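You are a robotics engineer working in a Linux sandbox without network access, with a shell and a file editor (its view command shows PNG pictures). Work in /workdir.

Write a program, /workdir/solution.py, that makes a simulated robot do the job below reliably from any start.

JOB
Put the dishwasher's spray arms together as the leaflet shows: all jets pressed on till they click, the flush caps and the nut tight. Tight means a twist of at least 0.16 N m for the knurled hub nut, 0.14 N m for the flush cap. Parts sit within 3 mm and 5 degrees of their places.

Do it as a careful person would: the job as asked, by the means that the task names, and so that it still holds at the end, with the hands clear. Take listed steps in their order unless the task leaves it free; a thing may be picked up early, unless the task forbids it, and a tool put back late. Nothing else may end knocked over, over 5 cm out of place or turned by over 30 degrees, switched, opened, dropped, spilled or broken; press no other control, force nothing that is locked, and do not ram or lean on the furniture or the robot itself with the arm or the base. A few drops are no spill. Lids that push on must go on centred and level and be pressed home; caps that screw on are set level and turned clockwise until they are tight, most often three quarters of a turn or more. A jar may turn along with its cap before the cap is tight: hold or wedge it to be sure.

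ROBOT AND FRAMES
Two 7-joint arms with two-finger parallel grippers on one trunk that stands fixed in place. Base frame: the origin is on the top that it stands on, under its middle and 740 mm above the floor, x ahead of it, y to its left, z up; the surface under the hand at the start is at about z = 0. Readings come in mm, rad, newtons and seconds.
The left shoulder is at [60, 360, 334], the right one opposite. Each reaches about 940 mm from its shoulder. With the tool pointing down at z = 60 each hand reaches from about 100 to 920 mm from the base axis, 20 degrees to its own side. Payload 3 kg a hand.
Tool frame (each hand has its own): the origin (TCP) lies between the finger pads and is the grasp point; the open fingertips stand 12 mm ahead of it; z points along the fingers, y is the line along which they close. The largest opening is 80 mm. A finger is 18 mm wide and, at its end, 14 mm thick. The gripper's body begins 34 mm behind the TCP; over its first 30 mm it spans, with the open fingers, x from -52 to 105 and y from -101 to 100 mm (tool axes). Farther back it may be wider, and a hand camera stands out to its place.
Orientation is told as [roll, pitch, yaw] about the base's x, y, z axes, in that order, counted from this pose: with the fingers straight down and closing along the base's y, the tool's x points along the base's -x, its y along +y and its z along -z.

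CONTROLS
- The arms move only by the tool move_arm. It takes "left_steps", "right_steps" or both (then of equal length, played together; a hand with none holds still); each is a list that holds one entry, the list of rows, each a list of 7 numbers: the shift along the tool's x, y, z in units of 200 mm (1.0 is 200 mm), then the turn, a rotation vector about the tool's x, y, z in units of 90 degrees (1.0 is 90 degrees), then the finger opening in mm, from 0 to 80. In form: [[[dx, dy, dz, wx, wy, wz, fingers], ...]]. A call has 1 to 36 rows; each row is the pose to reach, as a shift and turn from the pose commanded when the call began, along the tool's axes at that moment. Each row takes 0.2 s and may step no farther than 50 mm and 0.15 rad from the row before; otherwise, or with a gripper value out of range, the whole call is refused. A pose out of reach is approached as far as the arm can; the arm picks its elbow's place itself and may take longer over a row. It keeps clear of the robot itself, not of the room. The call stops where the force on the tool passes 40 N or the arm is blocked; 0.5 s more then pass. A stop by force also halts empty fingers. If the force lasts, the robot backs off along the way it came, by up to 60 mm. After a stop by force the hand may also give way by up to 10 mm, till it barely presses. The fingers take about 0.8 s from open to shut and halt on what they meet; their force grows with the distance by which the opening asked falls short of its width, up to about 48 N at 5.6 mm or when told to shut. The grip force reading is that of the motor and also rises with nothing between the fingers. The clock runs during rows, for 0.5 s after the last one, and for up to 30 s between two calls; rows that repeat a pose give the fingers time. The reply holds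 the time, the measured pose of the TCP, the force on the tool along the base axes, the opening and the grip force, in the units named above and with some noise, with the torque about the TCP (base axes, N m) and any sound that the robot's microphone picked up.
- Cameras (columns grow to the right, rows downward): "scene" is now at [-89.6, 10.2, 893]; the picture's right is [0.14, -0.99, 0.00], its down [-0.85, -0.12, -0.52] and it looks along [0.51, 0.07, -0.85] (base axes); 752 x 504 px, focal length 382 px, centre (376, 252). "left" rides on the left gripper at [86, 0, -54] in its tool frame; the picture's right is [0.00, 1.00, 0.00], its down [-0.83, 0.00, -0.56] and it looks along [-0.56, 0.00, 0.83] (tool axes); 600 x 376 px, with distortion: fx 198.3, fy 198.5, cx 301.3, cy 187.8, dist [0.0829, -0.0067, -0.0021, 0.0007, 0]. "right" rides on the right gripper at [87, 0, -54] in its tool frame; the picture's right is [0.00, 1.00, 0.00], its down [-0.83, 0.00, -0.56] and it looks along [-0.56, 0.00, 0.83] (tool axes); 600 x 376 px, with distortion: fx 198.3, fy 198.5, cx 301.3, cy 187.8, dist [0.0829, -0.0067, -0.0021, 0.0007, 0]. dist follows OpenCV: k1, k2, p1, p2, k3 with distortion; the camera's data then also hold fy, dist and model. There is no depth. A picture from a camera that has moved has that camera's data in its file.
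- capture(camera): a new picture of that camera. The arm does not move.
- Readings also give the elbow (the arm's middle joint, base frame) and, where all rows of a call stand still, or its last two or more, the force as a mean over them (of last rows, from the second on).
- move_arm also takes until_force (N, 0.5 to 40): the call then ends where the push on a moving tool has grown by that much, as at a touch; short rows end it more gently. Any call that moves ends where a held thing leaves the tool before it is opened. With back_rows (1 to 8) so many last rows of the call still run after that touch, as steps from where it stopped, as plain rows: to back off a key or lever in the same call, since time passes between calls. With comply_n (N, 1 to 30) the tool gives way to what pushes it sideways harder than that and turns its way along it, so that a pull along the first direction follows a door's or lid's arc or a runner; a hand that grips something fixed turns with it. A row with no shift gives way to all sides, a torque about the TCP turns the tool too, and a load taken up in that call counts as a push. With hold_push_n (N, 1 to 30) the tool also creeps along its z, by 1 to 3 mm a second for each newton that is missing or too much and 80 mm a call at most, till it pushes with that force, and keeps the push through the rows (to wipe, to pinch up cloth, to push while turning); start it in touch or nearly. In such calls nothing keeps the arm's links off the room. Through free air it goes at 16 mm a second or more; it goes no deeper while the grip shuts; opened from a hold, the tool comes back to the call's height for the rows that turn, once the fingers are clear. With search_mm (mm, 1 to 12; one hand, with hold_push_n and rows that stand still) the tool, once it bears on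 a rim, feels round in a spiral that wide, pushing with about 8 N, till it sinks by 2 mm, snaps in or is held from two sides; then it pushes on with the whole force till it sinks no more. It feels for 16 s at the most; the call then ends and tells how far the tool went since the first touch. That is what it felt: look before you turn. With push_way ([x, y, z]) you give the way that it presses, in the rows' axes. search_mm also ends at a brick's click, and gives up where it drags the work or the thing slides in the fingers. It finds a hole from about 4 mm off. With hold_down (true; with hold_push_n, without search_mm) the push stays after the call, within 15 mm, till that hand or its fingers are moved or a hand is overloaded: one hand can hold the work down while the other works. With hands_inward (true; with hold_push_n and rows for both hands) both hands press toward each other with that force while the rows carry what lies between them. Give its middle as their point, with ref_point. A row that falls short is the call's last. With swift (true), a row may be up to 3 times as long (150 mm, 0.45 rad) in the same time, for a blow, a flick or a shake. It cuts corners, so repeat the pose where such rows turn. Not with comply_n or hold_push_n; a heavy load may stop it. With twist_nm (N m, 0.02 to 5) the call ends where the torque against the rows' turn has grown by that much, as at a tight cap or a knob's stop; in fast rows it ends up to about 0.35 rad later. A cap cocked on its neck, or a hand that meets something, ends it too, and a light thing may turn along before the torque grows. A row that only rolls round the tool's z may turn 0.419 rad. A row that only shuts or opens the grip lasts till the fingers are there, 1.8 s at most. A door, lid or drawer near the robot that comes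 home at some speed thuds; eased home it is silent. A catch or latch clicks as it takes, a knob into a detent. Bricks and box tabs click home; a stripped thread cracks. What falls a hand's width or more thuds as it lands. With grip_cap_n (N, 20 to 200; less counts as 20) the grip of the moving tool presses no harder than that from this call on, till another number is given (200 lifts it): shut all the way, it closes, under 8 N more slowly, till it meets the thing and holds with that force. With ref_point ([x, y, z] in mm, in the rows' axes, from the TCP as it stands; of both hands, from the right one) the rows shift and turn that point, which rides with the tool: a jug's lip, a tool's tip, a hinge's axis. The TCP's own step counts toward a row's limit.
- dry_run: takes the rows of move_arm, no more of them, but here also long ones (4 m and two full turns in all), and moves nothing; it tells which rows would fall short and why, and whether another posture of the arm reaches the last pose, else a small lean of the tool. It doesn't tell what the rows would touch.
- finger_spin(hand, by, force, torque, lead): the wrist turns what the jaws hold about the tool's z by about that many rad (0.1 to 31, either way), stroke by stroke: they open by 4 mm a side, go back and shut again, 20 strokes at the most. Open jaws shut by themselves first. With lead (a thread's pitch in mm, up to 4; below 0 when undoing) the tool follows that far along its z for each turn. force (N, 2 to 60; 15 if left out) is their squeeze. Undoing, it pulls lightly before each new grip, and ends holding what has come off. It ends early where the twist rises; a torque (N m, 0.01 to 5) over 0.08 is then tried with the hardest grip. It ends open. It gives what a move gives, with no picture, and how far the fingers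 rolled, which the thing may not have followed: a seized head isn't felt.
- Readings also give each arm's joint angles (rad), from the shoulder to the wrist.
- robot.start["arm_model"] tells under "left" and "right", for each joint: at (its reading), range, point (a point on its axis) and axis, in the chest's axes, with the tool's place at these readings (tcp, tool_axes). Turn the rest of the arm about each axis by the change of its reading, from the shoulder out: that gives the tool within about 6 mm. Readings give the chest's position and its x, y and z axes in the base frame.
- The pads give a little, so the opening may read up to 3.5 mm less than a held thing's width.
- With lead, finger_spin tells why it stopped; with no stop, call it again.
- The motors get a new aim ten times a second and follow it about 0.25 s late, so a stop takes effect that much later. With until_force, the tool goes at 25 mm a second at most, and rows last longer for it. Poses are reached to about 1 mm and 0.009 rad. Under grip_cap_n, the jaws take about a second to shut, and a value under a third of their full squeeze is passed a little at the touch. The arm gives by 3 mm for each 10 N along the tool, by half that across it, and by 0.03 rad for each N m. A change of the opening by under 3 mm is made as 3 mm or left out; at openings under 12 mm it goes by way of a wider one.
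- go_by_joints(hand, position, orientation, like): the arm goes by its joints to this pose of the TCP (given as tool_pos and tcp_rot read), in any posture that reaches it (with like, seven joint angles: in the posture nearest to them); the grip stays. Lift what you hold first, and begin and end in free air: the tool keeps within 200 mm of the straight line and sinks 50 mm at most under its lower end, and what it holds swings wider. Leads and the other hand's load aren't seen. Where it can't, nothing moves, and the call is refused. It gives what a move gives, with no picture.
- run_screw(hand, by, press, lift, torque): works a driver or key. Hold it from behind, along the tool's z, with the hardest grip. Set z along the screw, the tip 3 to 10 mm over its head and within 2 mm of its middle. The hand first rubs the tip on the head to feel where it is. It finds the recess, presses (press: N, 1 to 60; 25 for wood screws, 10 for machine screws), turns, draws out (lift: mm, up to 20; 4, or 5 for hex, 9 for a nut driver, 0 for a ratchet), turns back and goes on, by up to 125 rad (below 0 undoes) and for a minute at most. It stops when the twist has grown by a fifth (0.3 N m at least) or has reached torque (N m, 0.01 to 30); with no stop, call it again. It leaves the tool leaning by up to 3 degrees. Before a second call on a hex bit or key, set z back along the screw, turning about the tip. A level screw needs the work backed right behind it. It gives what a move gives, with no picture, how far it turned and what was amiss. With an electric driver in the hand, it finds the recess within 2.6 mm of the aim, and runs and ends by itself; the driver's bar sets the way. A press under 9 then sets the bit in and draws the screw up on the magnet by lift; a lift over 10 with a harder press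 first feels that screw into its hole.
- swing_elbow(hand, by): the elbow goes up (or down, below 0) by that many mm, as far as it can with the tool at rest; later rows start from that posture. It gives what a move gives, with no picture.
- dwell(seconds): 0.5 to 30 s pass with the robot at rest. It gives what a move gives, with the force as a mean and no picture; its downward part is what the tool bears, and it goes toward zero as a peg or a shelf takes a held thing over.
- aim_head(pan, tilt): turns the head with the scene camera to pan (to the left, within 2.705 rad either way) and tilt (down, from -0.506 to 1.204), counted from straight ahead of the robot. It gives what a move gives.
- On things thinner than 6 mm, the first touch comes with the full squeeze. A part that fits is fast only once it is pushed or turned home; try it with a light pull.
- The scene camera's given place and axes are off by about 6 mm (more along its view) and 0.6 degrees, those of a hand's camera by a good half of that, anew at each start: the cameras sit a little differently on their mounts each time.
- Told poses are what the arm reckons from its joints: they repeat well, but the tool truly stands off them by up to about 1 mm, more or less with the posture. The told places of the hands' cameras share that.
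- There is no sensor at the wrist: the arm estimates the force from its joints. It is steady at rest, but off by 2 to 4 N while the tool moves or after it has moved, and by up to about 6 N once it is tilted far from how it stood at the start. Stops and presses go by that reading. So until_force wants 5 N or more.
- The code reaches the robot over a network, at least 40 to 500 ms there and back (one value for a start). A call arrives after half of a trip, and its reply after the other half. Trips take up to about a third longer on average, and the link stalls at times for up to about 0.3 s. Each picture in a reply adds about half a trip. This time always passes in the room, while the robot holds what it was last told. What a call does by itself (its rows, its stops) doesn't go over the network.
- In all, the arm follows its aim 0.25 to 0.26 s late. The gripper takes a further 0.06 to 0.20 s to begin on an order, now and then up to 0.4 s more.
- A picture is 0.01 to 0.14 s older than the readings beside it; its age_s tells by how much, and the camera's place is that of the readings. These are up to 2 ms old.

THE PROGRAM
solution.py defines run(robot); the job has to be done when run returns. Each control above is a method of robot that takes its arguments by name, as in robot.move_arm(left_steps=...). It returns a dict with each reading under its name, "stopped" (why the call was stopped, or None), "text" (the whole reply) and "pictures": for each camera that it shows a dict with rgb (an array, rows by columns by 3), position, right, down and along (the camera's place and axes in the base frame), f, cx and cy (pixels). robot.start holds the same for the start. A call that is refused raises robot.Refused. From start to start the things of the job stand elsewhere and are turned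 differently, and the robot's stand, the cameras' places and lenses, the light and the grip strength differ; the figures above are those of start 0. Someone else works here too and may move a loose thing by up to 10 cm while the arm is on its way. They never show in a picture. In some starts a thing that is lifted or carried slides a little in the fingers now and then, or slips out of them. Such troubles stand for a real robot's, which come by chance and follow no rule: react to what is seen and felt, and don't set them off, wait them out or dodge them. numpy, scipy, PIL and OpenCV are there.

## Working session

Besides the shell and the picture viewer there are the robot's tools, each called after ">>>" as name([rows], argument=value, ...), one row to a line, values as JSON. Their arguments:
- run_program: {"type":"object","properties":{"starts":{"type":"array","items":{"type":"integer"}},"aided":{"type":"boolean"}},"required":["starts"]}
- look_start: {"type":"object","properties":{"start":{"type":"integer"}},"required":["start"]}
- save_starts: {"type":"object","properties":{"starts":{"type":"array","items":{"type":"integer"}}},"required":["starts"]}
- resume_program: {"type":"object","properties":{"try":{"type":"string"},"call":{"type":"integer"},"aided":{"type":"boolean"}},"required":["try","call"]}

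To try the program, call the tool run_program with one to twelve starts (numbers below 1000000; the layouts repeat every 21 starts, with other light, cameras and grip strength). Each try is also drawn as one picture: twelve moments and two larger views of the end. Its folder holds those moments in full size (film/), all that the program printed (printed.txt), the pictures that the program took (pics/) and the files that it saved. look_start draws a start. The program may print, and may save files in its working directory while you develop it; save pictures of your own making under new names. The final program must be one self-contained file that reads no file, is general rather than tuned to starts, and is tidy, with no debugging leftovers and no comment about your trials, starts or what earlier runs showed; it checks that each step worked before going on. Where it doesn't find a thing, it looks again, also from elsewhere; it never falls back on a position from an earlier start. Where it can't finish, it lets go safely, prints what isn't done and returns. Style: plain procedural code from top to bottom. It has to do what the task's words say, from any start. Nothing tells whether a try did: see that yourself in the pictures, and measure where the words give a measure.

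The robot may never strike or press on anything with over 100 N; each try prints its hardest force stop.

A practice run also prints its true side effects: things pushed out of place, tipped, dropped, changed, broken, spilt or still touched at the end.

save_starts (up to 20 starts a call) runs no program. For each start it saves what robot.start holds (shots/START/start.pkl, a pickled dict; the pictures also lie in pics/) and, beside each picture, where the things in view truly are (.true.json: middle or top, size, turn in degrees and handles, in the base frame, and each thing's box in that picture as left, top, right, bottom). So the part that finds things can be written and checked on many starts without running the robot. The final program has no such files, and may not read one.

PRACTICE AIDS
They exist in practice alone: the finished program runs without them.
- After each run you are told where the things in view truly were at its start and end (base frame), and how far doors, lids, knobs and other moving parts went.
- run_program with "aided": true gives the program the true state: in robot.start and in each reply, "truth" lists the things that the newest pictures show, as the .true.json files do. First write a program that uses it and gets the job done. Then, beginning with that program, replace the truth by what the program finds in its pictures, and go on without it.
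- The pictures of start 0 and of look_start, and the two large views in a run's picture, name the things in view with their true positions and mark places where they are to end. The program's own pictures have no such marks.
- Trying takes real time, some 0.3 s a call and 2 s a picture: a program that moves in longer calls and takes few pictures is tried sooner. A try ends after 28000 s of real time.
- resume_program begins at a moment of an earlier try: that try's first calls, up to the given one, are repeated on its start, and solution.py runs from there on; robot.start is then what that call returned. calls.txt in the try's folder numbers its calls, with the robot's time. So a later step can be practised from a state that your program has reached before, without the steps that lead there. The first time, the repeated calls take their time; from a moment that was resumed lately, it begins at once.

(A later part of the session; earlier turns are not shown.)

```bash
cd /workdir && cat build.sh && wc -l src/*.py && cat src/10_base.py src/15_parts.py
```

```text
#!/bin/bash
cd /workdir; cat src/10_base.py src/15_parts.py src/20_motion.py src/30_handling.py src/40_steps.py > core.py
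if [ "$1" = final ]; then cp core.py solution.py; else cat core.py src/90_debug.py $1 > solution.py; fi
python3 -m pyflakes solution.py 2>/dev/null; python3 -c "import ast;ast.parse(open('/workdir/solution.py').read())"; wc -l solution.py
  288 src/10_base.py
   89 src/15_parts.py
  128 src/20_motion.py
  261 src/30_handling.py
  189 src/40_steps.py
   68 src/90_debug.py
   50 src/dbg.py
   12 src/log.py
 1085 total
"""Assembles the dishwasher's spray arms in the order of the leaflet.

Lengths are in mm, angles in rad, places in the robot's base frame.
"""
import itertools

import cv2
import numpy as np
from scipy.ndimage import gaussian_filter1d, map_coordinates
from scipy.optimize import least_squares
from scipy.spatial.transform import Rotation

HANDS = ("left", "right")
SIDE = {"left": 1, "right": -1}
OTHER = {"left": "right", "right": "left"}
UP = np.array([0.0, 0.0, 1.0])
TOOL_DOWN = np.diag([-1.0, 1.0, -1.0])
LEVEL = np.zeros(3)
TIP, WRIST = 12.4, 207.0
SHOULDER = {"left": np.array([60.0, 360.0]), "right": np.array([60.0, -360.0])}
TRAVEL = 110.0
NEAR_LOW, NEAR_HIGH, REACH = 255.0, 315.0, 770.0

WASH_NIPPLES, NECKS, RINSE_NIPPLES = (-154, -112, -70, 70, 112, 154), (-208, 208), (-124, -72, 72, 124)
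BAR_TOP, NIPPLE_TOP, NECK_TOP, RINSE_TOP, SPINDLE_TOP, STUD_TOP = 20.0, 27.5, 28.5, 48.0, 50.0, 68.0
RINSE_HEIGHT, NOZZLE, BORE = 23.5, 2.3, 2.8
SUPPORTS, TRAY_RIM = (0.0, 4.0, 12.0), 12.0

# rings: silhouette as (radius, height); tint: mix of log colours in which the part is bright;
# tips: fingertip height over its foot when gripped; width: opening when gripped; side: hand that usually finds it
DARK, BRIGHT = (-1 / 3,) * 3, (1 / 3,) * 3
PARTS = {
    "blue jet": {"rings": ((10.5, 0), (10.5, 11), (4.5, 17)), "tint": (-1, 0, 1), "tips": 4.5, "width": 19.7, "side": "left"},
    "white jet": {"rings": ((9, 0), (9, 11), (4.5, 17)), "tint": BRIGHT, "tips": 4.5, "width": 16.8, "side": "left"},
    "red jet": {"rings": ((9, 0), (9, 11), (4.5, 17)), "tint": (1, -1, 0), "tips": 4.5, "width": 16.8, "side": "left"},
    "flush cap": {"rings": ((15.7, 0), (15.7, 6), (14.7, 13), (13.7, 14)), "hole": 0, "tint": DARK, "tips": 3.0, "width": 30.5,
                  "side": "right"},
    "hub seal": {"rings": ((17.6, 0), (17.6, 4)), "hole": 8.4, "tint": DARK, "tips": 0.0, "width": 31.0, "side": "right"},
    "rinse arm": {"rings": ((20, 0), (20, 16)), "tips": 8.5, "width": 39.6, "side": "right"},
    "washer": {"rings": ((15, 0), (15, 4)), "hole": 8, "tint": BRIGHT, "tips": 0.0, "width": 29.2, "side": "right"},
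    "hub nut": {"rings": ((13, 0), (16.2, 6.5), (16.2, 14)), "hole": 4.2, "tint": (0.5, 0.5, -1), "tips": 4.0, "width": 32.7,
                "side": "right"},
}

state = {}


class Setback(Exception):
    """A step did not go as planned."""


# ---------------------------------------------------------------- geometry

def unit(angle):
    return np.array([np.cos(angle), np.sin(angle), 0.0])


def at_height(point, z):
    return np.array([point[0], point[1], z], float)


def apart(a, b):
    return float(np.hypot(a[0] - b[0], a[1] - b[1]))


def wrap(angle, period=2 * np.pi):
    return (angle + period / 2) % period - period / 2


def attitude(yaw=0.0, pitch=0.0, roll=0.0):
    return Rotation.from_euler("xyz", [roll, pitch, yaw]).as_matrix() @ TOOL_DOWN


def circle(radius, count):
    return radius * np.array([unit(2 * np.pi * k / count) for k in range(count)])


def along_arm(arm, s, z=0.0):
    return at_height(arm, z) + s * unit(arm[2])


# ---------------------------------------------------------------- cameras

def camera(raw):
    return {"rgb": raw["rgb"].astype(np.float32), "seen": np.ones(raw["rgb"].shape[:2], np.float32),
            "at": np.array(raw["position"], float), "axes": np.array([raw["right"], raw["down"], raw["along"]], float),
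            "lens": (raw["f"], raw.get("fy", raw["f"]), raw["cx"], raw["cy"]), "dist": raw.get("dist", np.zeros(5))}


def remounted(pic, mount):
    """The picture with its camera shifted (mm) and turned (mrad) along the camera's own axes."""
    return dict(pic, at=pic["at"] + mount[:3] @ pic["axes"], axes=Rotation.from_rotvec(mount[3:6] / 1000).as_matrix() @ pic["axes"])


def project(pic, points):
    local = (np.asarray(points, float) - pic["at"]) @ pic["axes"].T
    depth = np.maximum(local[..., 2], 1e-3)
    x, y = local[..., 0] / depth, local[..., 1] / depth
    r2 = np.minimum(x * x + y * y, 6.0)
    k1, k2, p1, p2, k3 = pic["dist"]
    gain = 1 + r2 * (k1 + r2 * (k2 + r2 * k3))
    u = x * gain + 2 * p1 * x * y + p2 * (r2 + 2 * x * x)
    v = y * gain + p1 * (r2 + 2 * y * y) + 2 * p2 * x * y
    fx, fy, cx, cy = pic["lens"]
    return np.stack([fx * u + cx, fy * v + cy], -1)


def to_height(pic, points, z):
    """Slides points along their lines of sight to the height z."""
    sight = np.asarray(points, float) - pic["at"]
    return pic["at"] + sight * ((z - pic["at"][2]) / sight[..., 2:])


def hide_gripper(pic, pos, rot, width):
    """Marks the fingers and the gripper's body as not seen."""
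    seen = pic["seen"]
    for side in (-1, 1):
        for sections in (((13, 10, -2, 15), (-9, 10, -2, 15)), ((-7, 10, 6, 16), (-36, 12, 14, 32))):
            corners = [[x, side * (width / 2 + y), z] for z, half, *ys in sections for x in (-half, half) for y in ys]
            hull = cv2.convexHull(project(pic, pos + np.array(corners) @ rot.T).round().astype(np.int32))
            cv2.fillConvexPoly(seen, hull, 0)
    seen[int(project(pic, pos + rot @ [0, 0, -28])[1]):] = 0


def sample(pic, image, points):
    """The image's values at points in space; NaN where they are not seen."""
    uv = project(pic, points)
    where = [uv[..., 1], uv[..., 0]]
    values = map_coordinates(image, where, order=1, mode="nearest")
    return np.where(map_coordinates(pic["seen"], where, order=1) > 0.99, values, np.nan)


def top_view(pic, centre, z, half, step):
    """The picture redrawn on the level plane at z: colours, where it is seen, and each pixel's place."""
    x, y = (middle + np.arange(-reach, reach + step / 2, step) for middle, reach in zip(centre, np.broadcast_to(half, 2)))
    places = np.stack(np.broadcast_arrays(x[:, None], y[None, :], float(z)), -1)
    uv = project(pic, places).astype(np.float32)
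    rgb = cv2.remap(pic["rgb"], uv, None, cv2.INTER_LINEAR, borderMode=cv2.BORDER_REPLICATE)
    return rgb, cv2.remap(pic["seen"], uv, None, cv2.INTER_LINEAR) > 0.99, places


def mean_over(image, zone):
    """The mean over that zone around every pixel."""
    return cv2.filter2D(image, -1, (zone / zone.sum()).astype(np.float32), borderType=cv2.BORDER_REPLICATE)


def ring_mean(image, step, inner, outer, sector=None):
    """The mean over a ring, or over one eighth of it, around every pixel."""
    ticks = np.arange(-int(outer / step + 1), int(outer / step + 1) + 1) * step
    x, y = np.meshgrid(ticks, ticks, indexing="ij")
    kernel = (np.hypot(x, y) >= inner) & (np.hypot(x, y) <= outer)
    if sector is not None:
        kernel &= np.abs(wrap(np.arctan2(y, x) - sector * np.pi / 4)) <= np.pi / 7
    return mean_over(image, kernel)


def peaks(score, places, least, spacing, most=40):
    """The places and values of the score's local maxima, best first."""
    size = 2 * int(spacing) + 1
    rows, cols = np.nonzero((score >= cv2.dilate(score, np.ones((size, size), np.uint8))) & (score > least))
    order = np.argsort(-score[rows, cols])[:most]
    return [(places[rows[k], cols[k]].copy(), float(score[rows[k], cols[k]])) for k in order]


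def centre_bore(pic, image, guess, radius):
    """The middle of a dark round bore near the guess, or None if there is no such bore."""
    rays = circle(1, 32)
    steps = np.arange(max(0.0, radius - 3), radius + 2.3, 0.05)
    centre = np.array(guess, float)
    for _ in range(3):
        profile = sample(pic, image, centre + rays[:, None] * steps[:, None])
        if np.isnan(profile).any():
            return None
        dark, bright = np.median(profile[:, 0]), np.percentile(profile.max(1), 15)
        lit = profile > (dark + bright) / 2
        found = lit.any(1)
        if bright < 1.15 * dark + 4 or found.sum() < 26:
            return None
        terms, edge = np.c_[rays[found, :2], np.ones(found.sum())], steps[lit.argmax(1)][found]
        fit = np.linalg.lstsq(terms, edge, rcond=None)[0]
        centre[:2] += fit[:2]
    round_enough = np.std(terms @ fit - edge) < 0.2 + 0.05 * radius
    return centre if round_enough and abs(fit[2] - radius) < 0.9 + 0.05 * radius else None


def find_bores(pic, centre, z, half, radius):
    """All dark round bores of that radius on the plane at z, within half of the centre."""
    step = max(0.6, radius / 5)
    rgb, seen, places = top_view(pic, centre, z, np.add(half, radius + 3), step)
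    light = np.log(rgb.max(2) + 8)
    rim = np.min([ring_mean(light, step, radius + 0.3, radius + 2.2, k) for k in range(8)], axis=0)
    score = (rim - ring_mean(light, step, 0, 0.65 * radius)) * seen
    image = pic["rgb"].max(2)
    bores = [centre_bore(pic, image, place, radius) for place, _ in peaks(score, places, 0.1, 2 * radius / step)]
    return [bore for bore in bores if bore is not None]


def outline(pic, foot, rings, image, reach):
    """Fits the silhouette of an upright round part, given as (radius, height) rings over its foot.

    The part is bright in the image. Returns the fitted foot, the share of the outline that was
    found, and by how much its radius is greater than given.
    """
    rays = circle(1, 72)
    foot, share, swell = np.array(foot, float), 0.0, 0.0
    for width in (reach, max(1.5, reach / 2), 1.3):
        top = foot[2] + max(h for _, h in rings)
        rims = np.array([to_height(pic, foot + h * UP + (r + swell) * rays, top) for r, h in rings])
        rim = rims[np.argmax(np.sum(rims * rays, -1), 0), np.arange(len(rays))]
        steps = np.arange(-width - 1, width + 1.01, 0.1)
        profile = sample(pic, image, rim[:, None] + rays[:, None] * steps[:, None])
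        slope = -gaussian_filter1d(np.nan_to_num(profile), 4, axis=1, order=1, mode="nearest")[:, 10:-10] * 10
        best = slope.argmax(1)
        good = ~np.isnan(profile).any(1) & (slope.max(1) > 0.04) & (best > 0) & (best < slope.shape[1] - 1)
        if good.sum() < 10:
            return foot, 0.0, swell
        terms, edge = np.c_[rays[good, :2], np.ones(good.sum())], steps[10:-10][best[good]]
        fit = least_squares(lambda p: np.r_[terms @ p - edge, 0.6 * p[2]], np.zeros(3), loss="soft_l1", f_scale=0.15)
        foot[:2] += fit.x[:2]
        share, swell = np.sum(np.abs(fit.fun[:-1]) < 0.7) / len(rays), swell + fit.x[2]
    return foot, share, swell


def match_row(pic, marks, guess, reach, stretch=0.015):
    """Finds a bar by its bores. marks are (distance along the bar, height, radius).

    Returns its pose (x, y, heading) and the pairs of mark and seen place, or None.
    """
    length = max(abs(s) for s, _, _ in marks)
    half = np.minimum(reach + length * (abs(unit(guess[2])[:2]) + 0.1), 270)
    found = {kind: find_bores(pic, guess, kind[0], half, kind[1]) for kind in {mark[1:] for mark in marks}}
    pairs = [(k, bore) for k, mark in enumerate(marks) for bore in found[mark[1:]]
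             if apart(bore, along_arm(guess, mark[0])) < reach + 0.5 * abs(mark[0]) * min(1, reach / 100)]
    index = np.array([k for k, _ in pairs], int)
    s = np.array([marks[k][0] for k in index], float)
    seen = np.array([complex(bore[0], bore[1]) for _, bore in pairs])
    best, best_rank = None, None
    for i, j in itertools.combinations(range(len(pairs)), 2):
        if s[i] == s[j]:
            continue
        axis = (seen[j] - seen[i]) / (s[j] - s[i])
        middle = seen[i] - s[i] * axis
        shift = abs(middle - complex(guess[0], guess[1]))
        if abs(abs(axis) - 1) > stretch + 0.8 / abs(s[j] - s[i]) or abs(wrap(np.angle(axis) - guess[2])) > np.pi / 2 or shift > reach:
            continue
        fits = np.abs(middle + s * axis - seen) < 1.2 + 25 * stretch
        rank = (len(set(index[fits])), -shift)
        if best is None or rank > best_rank:
            best, best_rank = fits, rank
    if best is None or best_rank[0] < 3:
        return None
    axis = np.sum((s[best] - s[best].mean()) * seen[best])
    axis /= abs(axis)
    middle = np.mean(seen[best] - s[best] * axis)
    pose = np.array([middle.real, middle.imag, guess[2] + wrap(np.angle(axis) - guess[2])])
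    return pose, [(marks[k], bore) for (k, bore), fit in zip(pairs, best) if fit]


def spot_wash_arm(pic):
    """The rough pose of the wash arm, a dark tapered bar with a darker hub, in a picture of the whole table."""
    rgb, seen, places = top_view(pic, (450, 0), 15, (300, 500), 4)
    light = np.log(rgb.mean(2) + 8)
    light[~seen] = np.percentile(light[seen], 70)
    x, y = np.meshgrid(*[np.arange(-240, 241, 4)] * 2, indexing="ij")
    best, pose = -1.0, None
    for heading in np.radians(np.arange(30, 151, 3)):
        s, t = abs(x * np.cos(heading) + y * np.sin(heading)), abs(y * np.cos(heading) - x * np.sin(heading))
        zone = (s < 238) & (t < 62) & ((s > 25) | (t < 42))
        shade = np.where(np.hypot(s, t) < 42, -1.6, -1.0 * ((s < 228) & (t < 33 - s / 17)))
        shade = (shade - shade[zone].mean()) * zone
        spread = np.maximum(mean_over(light ** 2, zone) - mean_over(light, zone) ** 2, 0) + 0.01
        score = cv2.filter2D(light, -1, shade / zone.sum()) / np.sqrt(spread * np.mean(shade[zone] ** 2))
        if score.max() > best:
            best, pose = score.max(), np.r_[places[np.unravel_index(score.argmax(), score.shape)][:2], heading]
    return pose


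def solve_mount(views, arm):
    """The camera's offset on its mount that best explains several views of the wash arm's bores."""
    def misfit(p):
        errors = [p[:3] / 60, p[3:6] / 100, p[9:] / 15]
        for pic, pairs in views:
            model = [along_arm(p[6:9], s, z + p[9]) for (s, z, _), _ in pairs]
            errors.append((project(remounted(pic, p), model) - project(pic, [bore for _, bore in pairs])).ravel())
        return np.concatenate(errors)

    fit = least_squares(misfit, np.r_[np.zeros(6), arm, 0.0], loss="soft_l1", f_scale=0.3, x_scale=[1] * 8 + [0.01, 1])
    return fit.x[:6], fit.x[6:9], fit.x[9], np.percentile(np.abs(fit.fun[7:]), 85)


# ---------------------------------------------------------------- finding parts

def tinted(rgb, kind):
    """An image in which parts of that kind stand out bright."""
    return np.log(rgb + 8) @ np.array(PARTS[kind]["tint"], np.float32)


def size_of(kind):
    """A part's radius and height."""
    return np.max(PARTS[kind]["rings"], axis=0)


def colours(pic, points):
    """The smoothed colours at those of the points that are seen."""
    smooth = cv2.blur(pic["rgb"], (3, 3))
    found = np.array([sample(pic, smooth[..., k], points) for k in range(3)]).T
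    return found[~np.isnan(found[:, 0])]


def greyish(colour):
    return np.ptp(np.log(np.median(colour, 0) + 8)) < 0.35


def jet_kind(pic, nozzle):
    """Which jet has its nozzle there, by the colour of the cone around it; None if it is no jet."""
    cone = colours(pic, nozzle - 2 * UP + circle(6.3, 16))
    if len(cone) < 8:
        return None
    for kind in ("blue jet", "red jet"):
        if np.median(tinted(cone, kind)) > 0.45:
            return kind
    even = np.percentile(cone.mean(1), 10) > 0.55 * cone.mean(1).max()
    return "white jet" if even and greyish(cone) and np.median(cone) > 0.6 * np.median(pic["rgb"][:200]) else None


def fit_ring(pic, kind, foot, reach=4.0):
    return outline(pic, foot, PARTS[kind]["rings"], tinted(pic["rgb"], kind), reach)


def is_ring(pic, kind, foot, share, swell):
    """Whether a fitted outline has that kind's size and colour. A cap must also be told from the seal."""
    radius, height = size_of(kind)
    top = foot + height * UP
    zones = [colours(pic, top + points) for points in (circle(11, 24), circle(radius + 4, 24), circle(5, 24))]
    if share < 0.5 or not -2.5 < swell < 1.5 or min(map(len, zones)) < 10:
        return False
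    face, around, middle = (tinted(zone, kind) for zone in zones)
    contrast = np.median(face) - np.median(around)
    if kind == "flush cap":
        pierced = np.median(face) - np.percentile(middle, 8) > 0.15 * contrast
        if pierced or fit_ring(pic, "hub seal", top - 4 * UP)[1] > share:
            return False
    return contrast > 0.15 and greyish(zones[0]) != (kind == "hub nut")


def sight(pic, kind, centre, half):
    """The upright parts of a kind within half of the centre, taken to stand at its height, as (x, y, z, heading)."""
    radius, height = size_of(kind)
    if kind == "rinse arm":
        marks = [(s, centre[2] + RINSE_HEIGHT, BORE) for s in RINSE_NIPPLES] + [(0, centre[2] + height, 8.0)]
        found = match_row(pic, marks, np.r_[centre[:2], 0.0], np.max(half), 0.04)
        return [np.insert(found[0], 2, centre[2])] if found else []
    if "jet" in kind:
        nozzles = find_bores(pic, centre, centre[2] + height, half, NOZZLE)
        return [np.r_[nozzle - height * UP, 0.0] for nozzle in nozzles if jet_kind(pic, nozzle) == kind]
    rgb, seen, places = top_view(pic, centre, centre[2] + height, np.add(half, radius + 8), 1.5)
    image = tinted(rgb, kind)
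    face = [ring_mean(image, 1.5, PARTS[kind]["hole"] + 1.5, radius - 3, k) for k in range(8)]
    around = [ring_mean(image, 1.5, radius + 2, radius + 6, k) for k in range(8)]
    score = (np.min(face, 0) - np.median(around, 0)) * seen
    fits = [max((fit_ring(pic, kind, top - height * UP + nudge) for nudge in np.r_[[LEVEL], circle(5, 4)]), key=lambda fit: fit[1])
            for top, _ in peaks(score, places, 0.08, radius / 1.5, 6)]
    return [np.r_[fit[0], 0.0] for fit in fits if is_ring(pic, kind, *fit)]


def triangulate(kind, sightings):
    """The foot of a part seen as (picture, spot) from several places, and by how much the lines of sight miss it."""
    height = size_of(kind)[1]
    terms, sides = [], []
    for pic, spot in sightings:
        ray = spot[:3] + height * UP - pic["at"]
        slope, weight = ray[:2] / ray[2], 150 / np.linalg.norm(ray)
        terms.append(weight * np.c_[np.eye(2), -slope])
        sides.append(weight * (spot[:2] - slope * spot[2]))
    terms, sides = np.concatenate(terms), np.concatenate(sides)
    foot = np.linalg.lstsq(terms, sides, rcond=None)[0]
    return foot, np.abs(terms @ foot - sides).max()
```

```bash
cd /workdir && cat src/20_motion.py src/30_handling.py
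```

```text
# ---------------------------------------------------------------- moving

def tool(hand):
    """The hand's measured place and its angles (yaw, pitch, roll)."""
    reply = state["reply"]
    return np.array(reply[hand + "_tool_pos"]), np.array(reply[hand + "_tcp_rot"][::-1])


def opening(hand):
    return state["reply"][hand + "_gripper_width"]


def lean(hand, place, radius):
    """The pitch that puts the wrist as far from the shoulder as it is with an upright tool at that radius."""
    ahead, aside = place[:2] - SHOULDER[hand]
    return np.arcsin(np.clip((np.sqrt(max(radius ** 2 - aside ** 2, 0)) - ahead) / WRIST, 0, 0.5))


def upright(hand, place, yaw=0.0):
    """The angles in which the hand travels over a place."""
    load = state[hand]["load"]
    return np.array([yaw, max(lean(hand, place, NEAR_HIGH), load["pitch"] if load else 0.0), 0.0])


def send(robot, rows, **options):
    """Plays, for each hand named, rows of (shift, turn) in its tool's axes at the opening last asked for."""
    steps = {hand + "_steps": [[np.r_[np.divide(shift, 200), np.divide(turn, np.pi / 2), state[hand]["width"]].tolist()
                                for shift, turn in rows[hand]]] for hand in rows}
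    state["reply"] = robot.move_arm(**steps, **options)
    for hand in rows:
        load = state[hand]["load"]
        if load and opening(hand) < 0.6 * PARTS[load["kind"]]["width"]:
            state[hand]["load"], state["last seen"][load["kind"]] = None, tool(hand)[0]
            raise Setback(f"the {load['kind']} slipped out of the fingers")
    return state["reply"]


def fingers(robot, hand, width, **options):
    state[hand]["width"] = width
    send(robot, {hand: [(LEVEL, LEVEL)]}, **options)


def sink(robot, depths):
    """Moves each hand named straight down by its depth, in one row."""
    return send(robot, {hand: [(attitude(*tool(hand)[1]).T @ (-depth * UP), LEVEL)] for hand, depth in depths.items()})


def twist(robot, hand, angle, lead=0.0, **options):
    """Turns the tool clockwise about its own axis while it follows a thread of that lead."""
    count = int(abs(angle) / 0.41) + 1
    turns = [angle * k / count * UP for k in range(1, count + 1)]
    return send(robot, {hand: [(turn * lead / (2 * np.pi), turn) for turn in turns]}, **options)


def glide(robot, hand, stops, stride, **options):
    """Moves in straight lines through poses (place, angles), in rows no longer than the stride."""
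    poses = [tool(hand)]
    for place, angles in stops:
        start, turned = poses[-1]
        count = int(max(np.linalg.norm(place - start) / stride, np.abs(angles - turned).sum() / 0.14)) + 1
        poses += [(start + (place - start) * k / count, turned + (angles - turned) * k / count) for k in range(1, count + 1)]
    for first in range(1, len(poses), 34):
        here, axes = tool(hand)[0], attitude(*tool(hand)[1])
        rows = [(axes.T @ (p - here), Rotation.from_matrix(axes.T @ attitude(*a)).as_rotvec()) for p, a in poses[first:first + 34]]
        if send(robot, {hand: rows}, **options)["stopped"]:
            break


def go(robot, hand, place, angles, by_way_of=()):
    glide(robot, hand, [*by_way_of, (place, angles)], 42.0)
    if state["reply"]["stopped"] or np.linalg.norm(tool(hand)[0] - place) > 6:
        raise Setback(f"the {hand} hand did not get to {np.round(place)}: {state['reply']['stopped'] or 'out of reach'}")


def lift(robot, hand):
    """Rises to the travel height, at first without turning."""
    place, angles = tool(hand)
    if place[2] < TRAVEL - 20:
        go(robot, hand, at_height(place, TRAVEL), upright(hand, place), [(at_height(place, max(place[2] + 15, 55)), angles)])


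def travel(robot, hand, place, yaw=0.0):
    """Goes to a place at or over the travel height, with the elbow up."""
    lift(robot, hand)
    (start, turned), angles = tool(hand), upright(hand, place, yaw)
    if np.linalg.norm(start - place) > 3 or np.abs(turned - angles).max() > 0.03:
        if abs(state["reply"][hand + "_joint angles"][2]) > 0.6:
            state["reply"] = robot.swing_elbow(hand=hand, by=300)
        shares = np.linspace(0, 1, int(apart(start, place) / 120) + 2)[1:-1]
        way = [(start + (place - start) * share, turned[0] + (yaw - turned[0]) * share) for share in shares]
        go(robot, hand, place, angles, [(point, upright(hand, point, turn)) for point, turn in way])


def park(robot, hand):
    travel(robot, hand, np.array([385, state["arm"][1] + 380 * SIDE[hand], 220]))


def settle(robot, hand, place, angles):
    """Corrects what the joints' friction has left over of a move to this pose."""
    for _ in range(4):
        if apart(tool(hand)[0], place) < 0.35 and abs(tool(hand)[0][2] - place[2]) < 1.0:
            break
        go(robot, hand, place, angles)


def lower(robot, hand, place, angles, slack=1.5, stride=4.5):
    """Lowers the tool gently toward a pose and tells how far above it the tool came to rest.

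    A touch more than slack above the pose is tried again more slowly, since the force reading can mislead.
    """
    while True:
        before = tool(hand)[0][2]
        glide(robot, hand, [(place, angles)], stride, until_force=7)
        short = tool(hand)[0][2] - place[2]
        if short < slack or before - tool(hand)[0][2] < 1.0:
            return short
        stride = 2.0


def look(robot, hand):
    """A new picture of the hand's camera."""
    pic = remounted(camera(robot.capture(camera=hand)["pictures"][hand]), state[hand]["mount"])
    place, angles = tool(hand)
    pic["at"] -= state[hand]["rise"] * UP
    hide_gripper(pic, place, attitude(*angles), opening(hand))
    return pic


# ---------------------------------------------------------------- the wash arm

def wash_marks():
    """The dark bores that the wash arm shows by now, as (distance along it, height, radius)."""
    nipples = [(s, BAR_TOP + 17, NOZZLE) if ("blue jet", s) in state["on"] else (s, NIPPLE_TOP, BORE) for s in WASH_NIPPLES]
    return nipples + [(s, NECK_TOP, 7.9) for s in NECKS if ("flush cap", s) not in state["on"]]


def survey_table(robot):
    """Takes the wash arm's rough pose from the head camera, with the hands out of its view."""
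    for hand in HANDS:
        if not state[hand]["holds arm"]:
            park(robot, hand)
    state["arm"] = spot_wash_arm(camera(robot.capture(camera="scene")["pictures"]["scene"]))


def locate_arm(robot, hand, s, stretch=0.015):
    """Looks at the wash arm from over the place s along it. Returns the picture and the bores seen, by their place."""
    misses = 0
    for _ in range(7):
        over = along_arm(state["arm"], s * (misses != 1), TRAVEL + 50 * (misses == 1))
        travel(robot, hand, over)
        pic = look(robot, hand)
        found = match_row(pic, wash_marks(), state["arm"], 115, stretch)
        if found:
            state["arm"] = found[0]
            if misses != 1 and apart(along_arm(state["arm"], s), over) < 8:
                return pic, {mark[0]: bore for mark, bore in found[1]}
        misses = 0 if found else misses + 1
        if misses == 2:
            survey_table(robot)
    raise Setback("the wash arm is not to be seen")


def confirm_arm(robot, hand):
    """Makes sure by a picture from where the hand is that the wash arm has not been moved."""
    pic = look(robot, hand)
    if not any(find_bores(pic, along_arm(state["arm"], s), z, 3, radius) for s, z, radius in wash_marks()):
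        raise Setback("the wash arm is no longer where it was seen")


def calibrate(robot, hand):
    """Finds how the hand's camera sits on its mount, by looking at the wash arm's bores from several sides."""
    park(robot, OTHER[hand])
    state[hand].update(mount=np.zeros(6), rise=0.0, width=32)
    locate_arm(robot, hand, 110 * SIDE[hand], stretch=0.15)
    target, pics = along_arm(state["arm"], 110 * SIDE[hand], 26), []
    for angles in ((0, 0, 0), (-1.3, 0, 0), (0, 0, -0.43), (0, 0.52, 0), (0, 0, 0.43), (1.3, 0, 0), (0, -0.35, 0)):
        go(robot, hand, target - attitude(*angles) @ [-9, 0, 88], np.array(angles, float))
        pics.append(look(robot, hand))
    mount, arm = np.zeros(6), state["arm"]
    for stretch in (0.15, 0.03):
        matches = [(pic, match_row(pic, wash_marks(), arm, 30, stretch)) for pic in (remounted(pic, mount) for pic in pics)]
        views = [(pic, match[1]) for pic, match in matches if match]
        if len(views) < 6:
            raise Setback("too few views show the wash arm")
        change, arm, rise, misfit = solve_mount(views, arm)
        mount += change
    if misfit > 0.7:
        raise Setback("the views of the wash arm do not agree")
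    state[hand].update(mount=mount, rise=rise)
    state["arm"] = arm


def hold_arm(robot, hand):
    """Grips the wash arm by its end, so that it cannot turn."""
    s = 208 * SIDE[hand]
    state[hand]["width"] = 56
    locate_arm(robot, hand, s)
    angles = np.array([state["arm"][2] - np.pi * (s > 0), 0, 0])
    go(robot, hand, along_arm(state["arm"], s, TRAVEL - 15), angles)
    for z in (52, TIP + 3):
        if lower(robot, hand, along_arm(state["arm"], s, z), angles) > 3:
            raise Setback("something is in the way beside the wash arm")
        settle(robot, hand, along_arm(state["arm"], s, z), angles)
    fingers(robot, hand, 0, grip_cap_n=200)
    state[hand]["holds arm"] = True
    if not 35 < opening(hand) < 43:
        raise Setback("the grip missed the wash arm")


# ---------------------------------------------------------------- fetching and placing

def reaches(hand, place):
    return NEAR_LOW - 100 < apart(place, SHOULDER[hand]) < REACH


def search(robot, hand, kind):
    """Looks for a loose part, first where its kind was last seen and then all over the table.

    Returns the hand that found it, if possible the given one, and two sightings of it.
    """
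    middle, last = state["arm"][1], state["last seen"][kind]
    grid = [(x, middle + y) for x in (290, 400, 530) for y in (-480, -340, -170, 0, 170, 340, 500)]
    for x, y in [(np.clip(last[0], 290, 530), last[1])] + sorted(grid, key=lambda point: apart(point, last) + 200 * (point[0] < 300)):
        finder = hand if SIDE[hand] * (y - middle) > -200 and reaches(hand, (x, y)) else OTHER[hand]
        park(robot, OTHER[finder])
        state[finder]["width"] = 2 * size_of(kind)[0] + 8
        travel(robot, finder, np.array([x, y, 130.0]))
        first = look(robot, finder)
        spots = [spot for spot in sight(first, kind, np.array([x + 30, y, 4.0]), (140, 130)) if reaches(finder, spot)]
        if not spots:
            continue
        travel(robot, finder, np.array([x, y - 60 * SIDE[finder], 130.0]))
        second = look(robot, finder)
        for spot in sorted(spots, key=lambda spot: apart(spot, (x, y))):
            for again in sight(second, kind, spot[:3], 10):
                foot, miss = triangulate(kind, [(first, spot), (second, again)])
                if miss < 1.5 and -4 < foot[2] < (7.5 if "jet" in kind else 15.5):
                    state["last seen"][kind] = foot
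                    return finder, [(first, spot), (second, again)]
    raise Setback(f"no loose {kind} is to be seen")


def look_closer(robot, hand, kind, sightings, foot):
    """Adds a sighting of the part from where the hand is now; returns its foot, on the support nearest in height."""
    pic = look(robot, hand)
    spots = [spot for spot in sight(pic, kind, foot, 8) if apart(spot, foot) < 8]
    if spots:
        sightings.append((pic, spots[0]))
        foot, miss = triangulate(kind, sightings)
    if not spots or miss > 2.0:
        raise Setback(f"the {kind} is no longer where it was seen")
    support = min(SUPPORTS, key=lambda z: abs(z - foot[2]))
    z, height = support if abs(support - foot[2]) < 2.2 else foot[2], size_of(kind)[1]
    steepest, spot = sightings[2]
    return to_height(steepest, spot[:3] + height * UP, z + height) - height * UP


def grasp(robot, hand, kind, foot, place, angles):
    """Lowers the open fingers beside the part toward that pose and shuts them. Tells whether they hold it and nothing else."""
    radius, height = size_of(kind)
    if lower(robot, hand, place, angles, stride=3.0) > 1.5:
        sink(robot, {hand: -0.7})
    if tool(hand)[0][2] - TIP > foot[2] + max(0.6 * height, 2.5):
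        return False
    fingers(robot, hand, 0, grip_cap_n=20 if height < 6 else 200)
    if abs(opening(hand) - PARTS[kind]["width"]) > (7 if kind == "hub seal" else 2):
        fingers(robot, hand, 2 * radius + 8)
        return False
    gap = foot - tool(hand)[0]
    state[hand]["load"] = {"kind": kind, "offset": np.array([gap @ unit(angles[0]), 0, gap[2]]), "pitch": angles[1], "home": foot}
    return True


def pick(robot, hand, kind, sightings):
    """Grips the sighted part from above and lifts it. A tray's rim beside it calls for a higher or a crosswise grip."""
    foot = triangulate(kind, sightings)[0]
    travel(robot, hand, at_height(foot, 95))
    foot = look_closer(robot, hand, kind, sightings, foot)
    angles = np.array([sightings[2][1][3], lean(hand, foot, NEAR_LOW), 0])
    above = foot + (size_of(kind)[1] + TIP + 8) * UP
    if lower(robot, hand, above, angles) > 3:
        raise Setback(f"something is in the way over the {kind}")
    settle(robot, hand, above, angles)
    if kind != "rinse arm":
        foot = look_closer(robot, hand, kind, sightings, foot)
    place = foot + (PARTS[kind]["tips"] + TIP) * UP
    held = grasp(robot, hand, kind, foot, place, angles)
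    if not held and 2 < foot[2] < TRAY_RIM:
        held = grasp(robot, hand, kind, foot, at_height(foot, TRAY_RIM + 0.7 + TIP), angles)
    for aside in (-4.5, 4.5):
        if not held and "jet" in kind and foot[2] <= 2:
            crosswise, shift = np.array([-np.pi / 2, 0, 0]), [0, aside, 0]
            go(robot, hand, above + shift, crosswise, [(at_height(tool(hand)[0], 48), tool(hand)[1]), (at_height(above, 48), crosswise)])
            settle(robot, hand, above + shift, crosswise)
            held = grasp(robot, hand, kind, foot, place + shift, crosswise)
    if not held:
        raise Setback(f"the grip missed the {kind}")
    lift(robot, hand)


def let_go(robot, hand):
    """Opens the fingers a little and lifts the hand off."""
    state[hand].update({"load": None, "holds arm": False})
    if state[hand]["width"] < opening(hand) - 5:
        fingers(robot, hand, min(80, opening(hand) + 8))
    lift(robot, hand)


def set_down(robot, hand, foot):
    """Sets the held part down at that place."""
    load = state[hand]["load"]
    place, angles = foot - load["offset"], np.array([0, load["pitch"], 0])
    travel(robot, hand, at_height(place, TRAVEL))
    lower(robot, hand, place + 10 * UP, angles)
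    lower(robot, hand, place - 1.5 * UP, angles, slack=5, stride=2.0)
    state["last seen"][load["kind"]] = foot
    let_go(robot, hand)


def free_spot():
    """A place on the table in front of the wash arm that both hands reach."""
    return along_arm(state["arm"], -140) - [110, 0, 0]


def fetch(robot, hand, kind):
    """Gets a part into that hand; one that lies out of its reach is passed on by way of the table."""
    finder, sightings = search(robot, hand, kind)
    pick(robot, finder, kind, sightings)
    if finder != hand:
        set_down(robot, finder, free_spot())
        fetch(robot, hand, kind)


def check_load(pic, hand):
    """Makes sure by the picture that the part has not slid in the fingers.

    They centre it sideways, so a sideways offset in the picture is the camera's and is taken into the aim.
    """
    load, (place, angles) = state[hand]["load"], tool(hand)
    kind, height = load["kind"], size_of(load["kind"])[1]
    mark = [-72, 0, RINSE_HEIGHT] if kind == "rinse arm" else height * UP
    mark = place + attitude(*angles) @ attitude(0, load["pitch"]).T @ (load["offset"] + mark)
    if kind == "rinse arm" or "jet" in kind:
        seen = find_bores(pic, mark, mark[2], 8, BORE if kind == "rinse arm" else NOZZLE)
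    else:
        foot, share, _ = fit_ring(pic, kind, mark - height * UP)
        seen = [foot] if share > 0.15 else []
    shift = (seen[0] - mark)[:2] if seen else None
    if shift is None or abs(shift[0] - 0.7) > 2.5 or abs(shift[1]) > 3:
        raise Setback(f"the {kind} has slid in the fingers {shift}")
    load["offset"][1] = shift[1]
    return shift


def slip_on(robot, hand, seat, entry, play, yaw=0.0):
    """Lowers the held part over the pin whose top is at the height entry, till its foot is within play of the seat."""
    load = state[hand]["load"]
    place, angles = seat - load["offset"], np.array([yaw, load["pitch"], 0])
    above = place + (entry + 2.5 - seat[2]) * UP
    if lower(robot, hand, above, angles) < 2.5:
        settle(robot, hand, above, angles)
    confirm_arm(robot, hand)
    if lower(robot, hand, place, angles, slack=play, stride=2.0) > play:
        send(robot, {hand: [(LEVEL, LEVEL)] * 2}, hold_push_n=8, search_mm=3, push_way=(attitude(*angles).T @ -UP).tolist())
        if lower(robot, hand, at_height(tool(hand)[0], place[2]), angles, slack=play, stride=2.0) > play:
            raise Setback(f"the {load['kind']} does not go on")


def feel_top(robot, hand, top, width):
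    """Touches a part from above with the fingertips that far apart; tells how much higher than top it is."""
    state[hand]["width"] = width
    travel(robot, hand, at_height(top, TRAVEL))
    lower(robot, hand, top + (TIP + 6) * UP, LEVEL)
    return lower(robot, hand, top + (TIP - 4) * UP, LEVEL, slack=5, stride=1.5) - 4


def press(robot, hand, shares):
    """Presses down harder and harder till it snaps; each hand named travels its share. Tells whether it snapped."""
    depth, snapped = 0.0, False
    while not snapped and depth < 18 and state["reply"][hand + "_wrist_force"][2] < 34:
        step = 1.5 if depth else 4.0
        reply = sink(robot, {name: step * share for name, share in shares.items()})
        depth, snapped = depth + step, "snap" in str(reply.get("heard"))
        if reply["stopped"]:
            return snapped
    sink(robot, {name: -depth * share for name, share in shares.items()})
    return snapped
```

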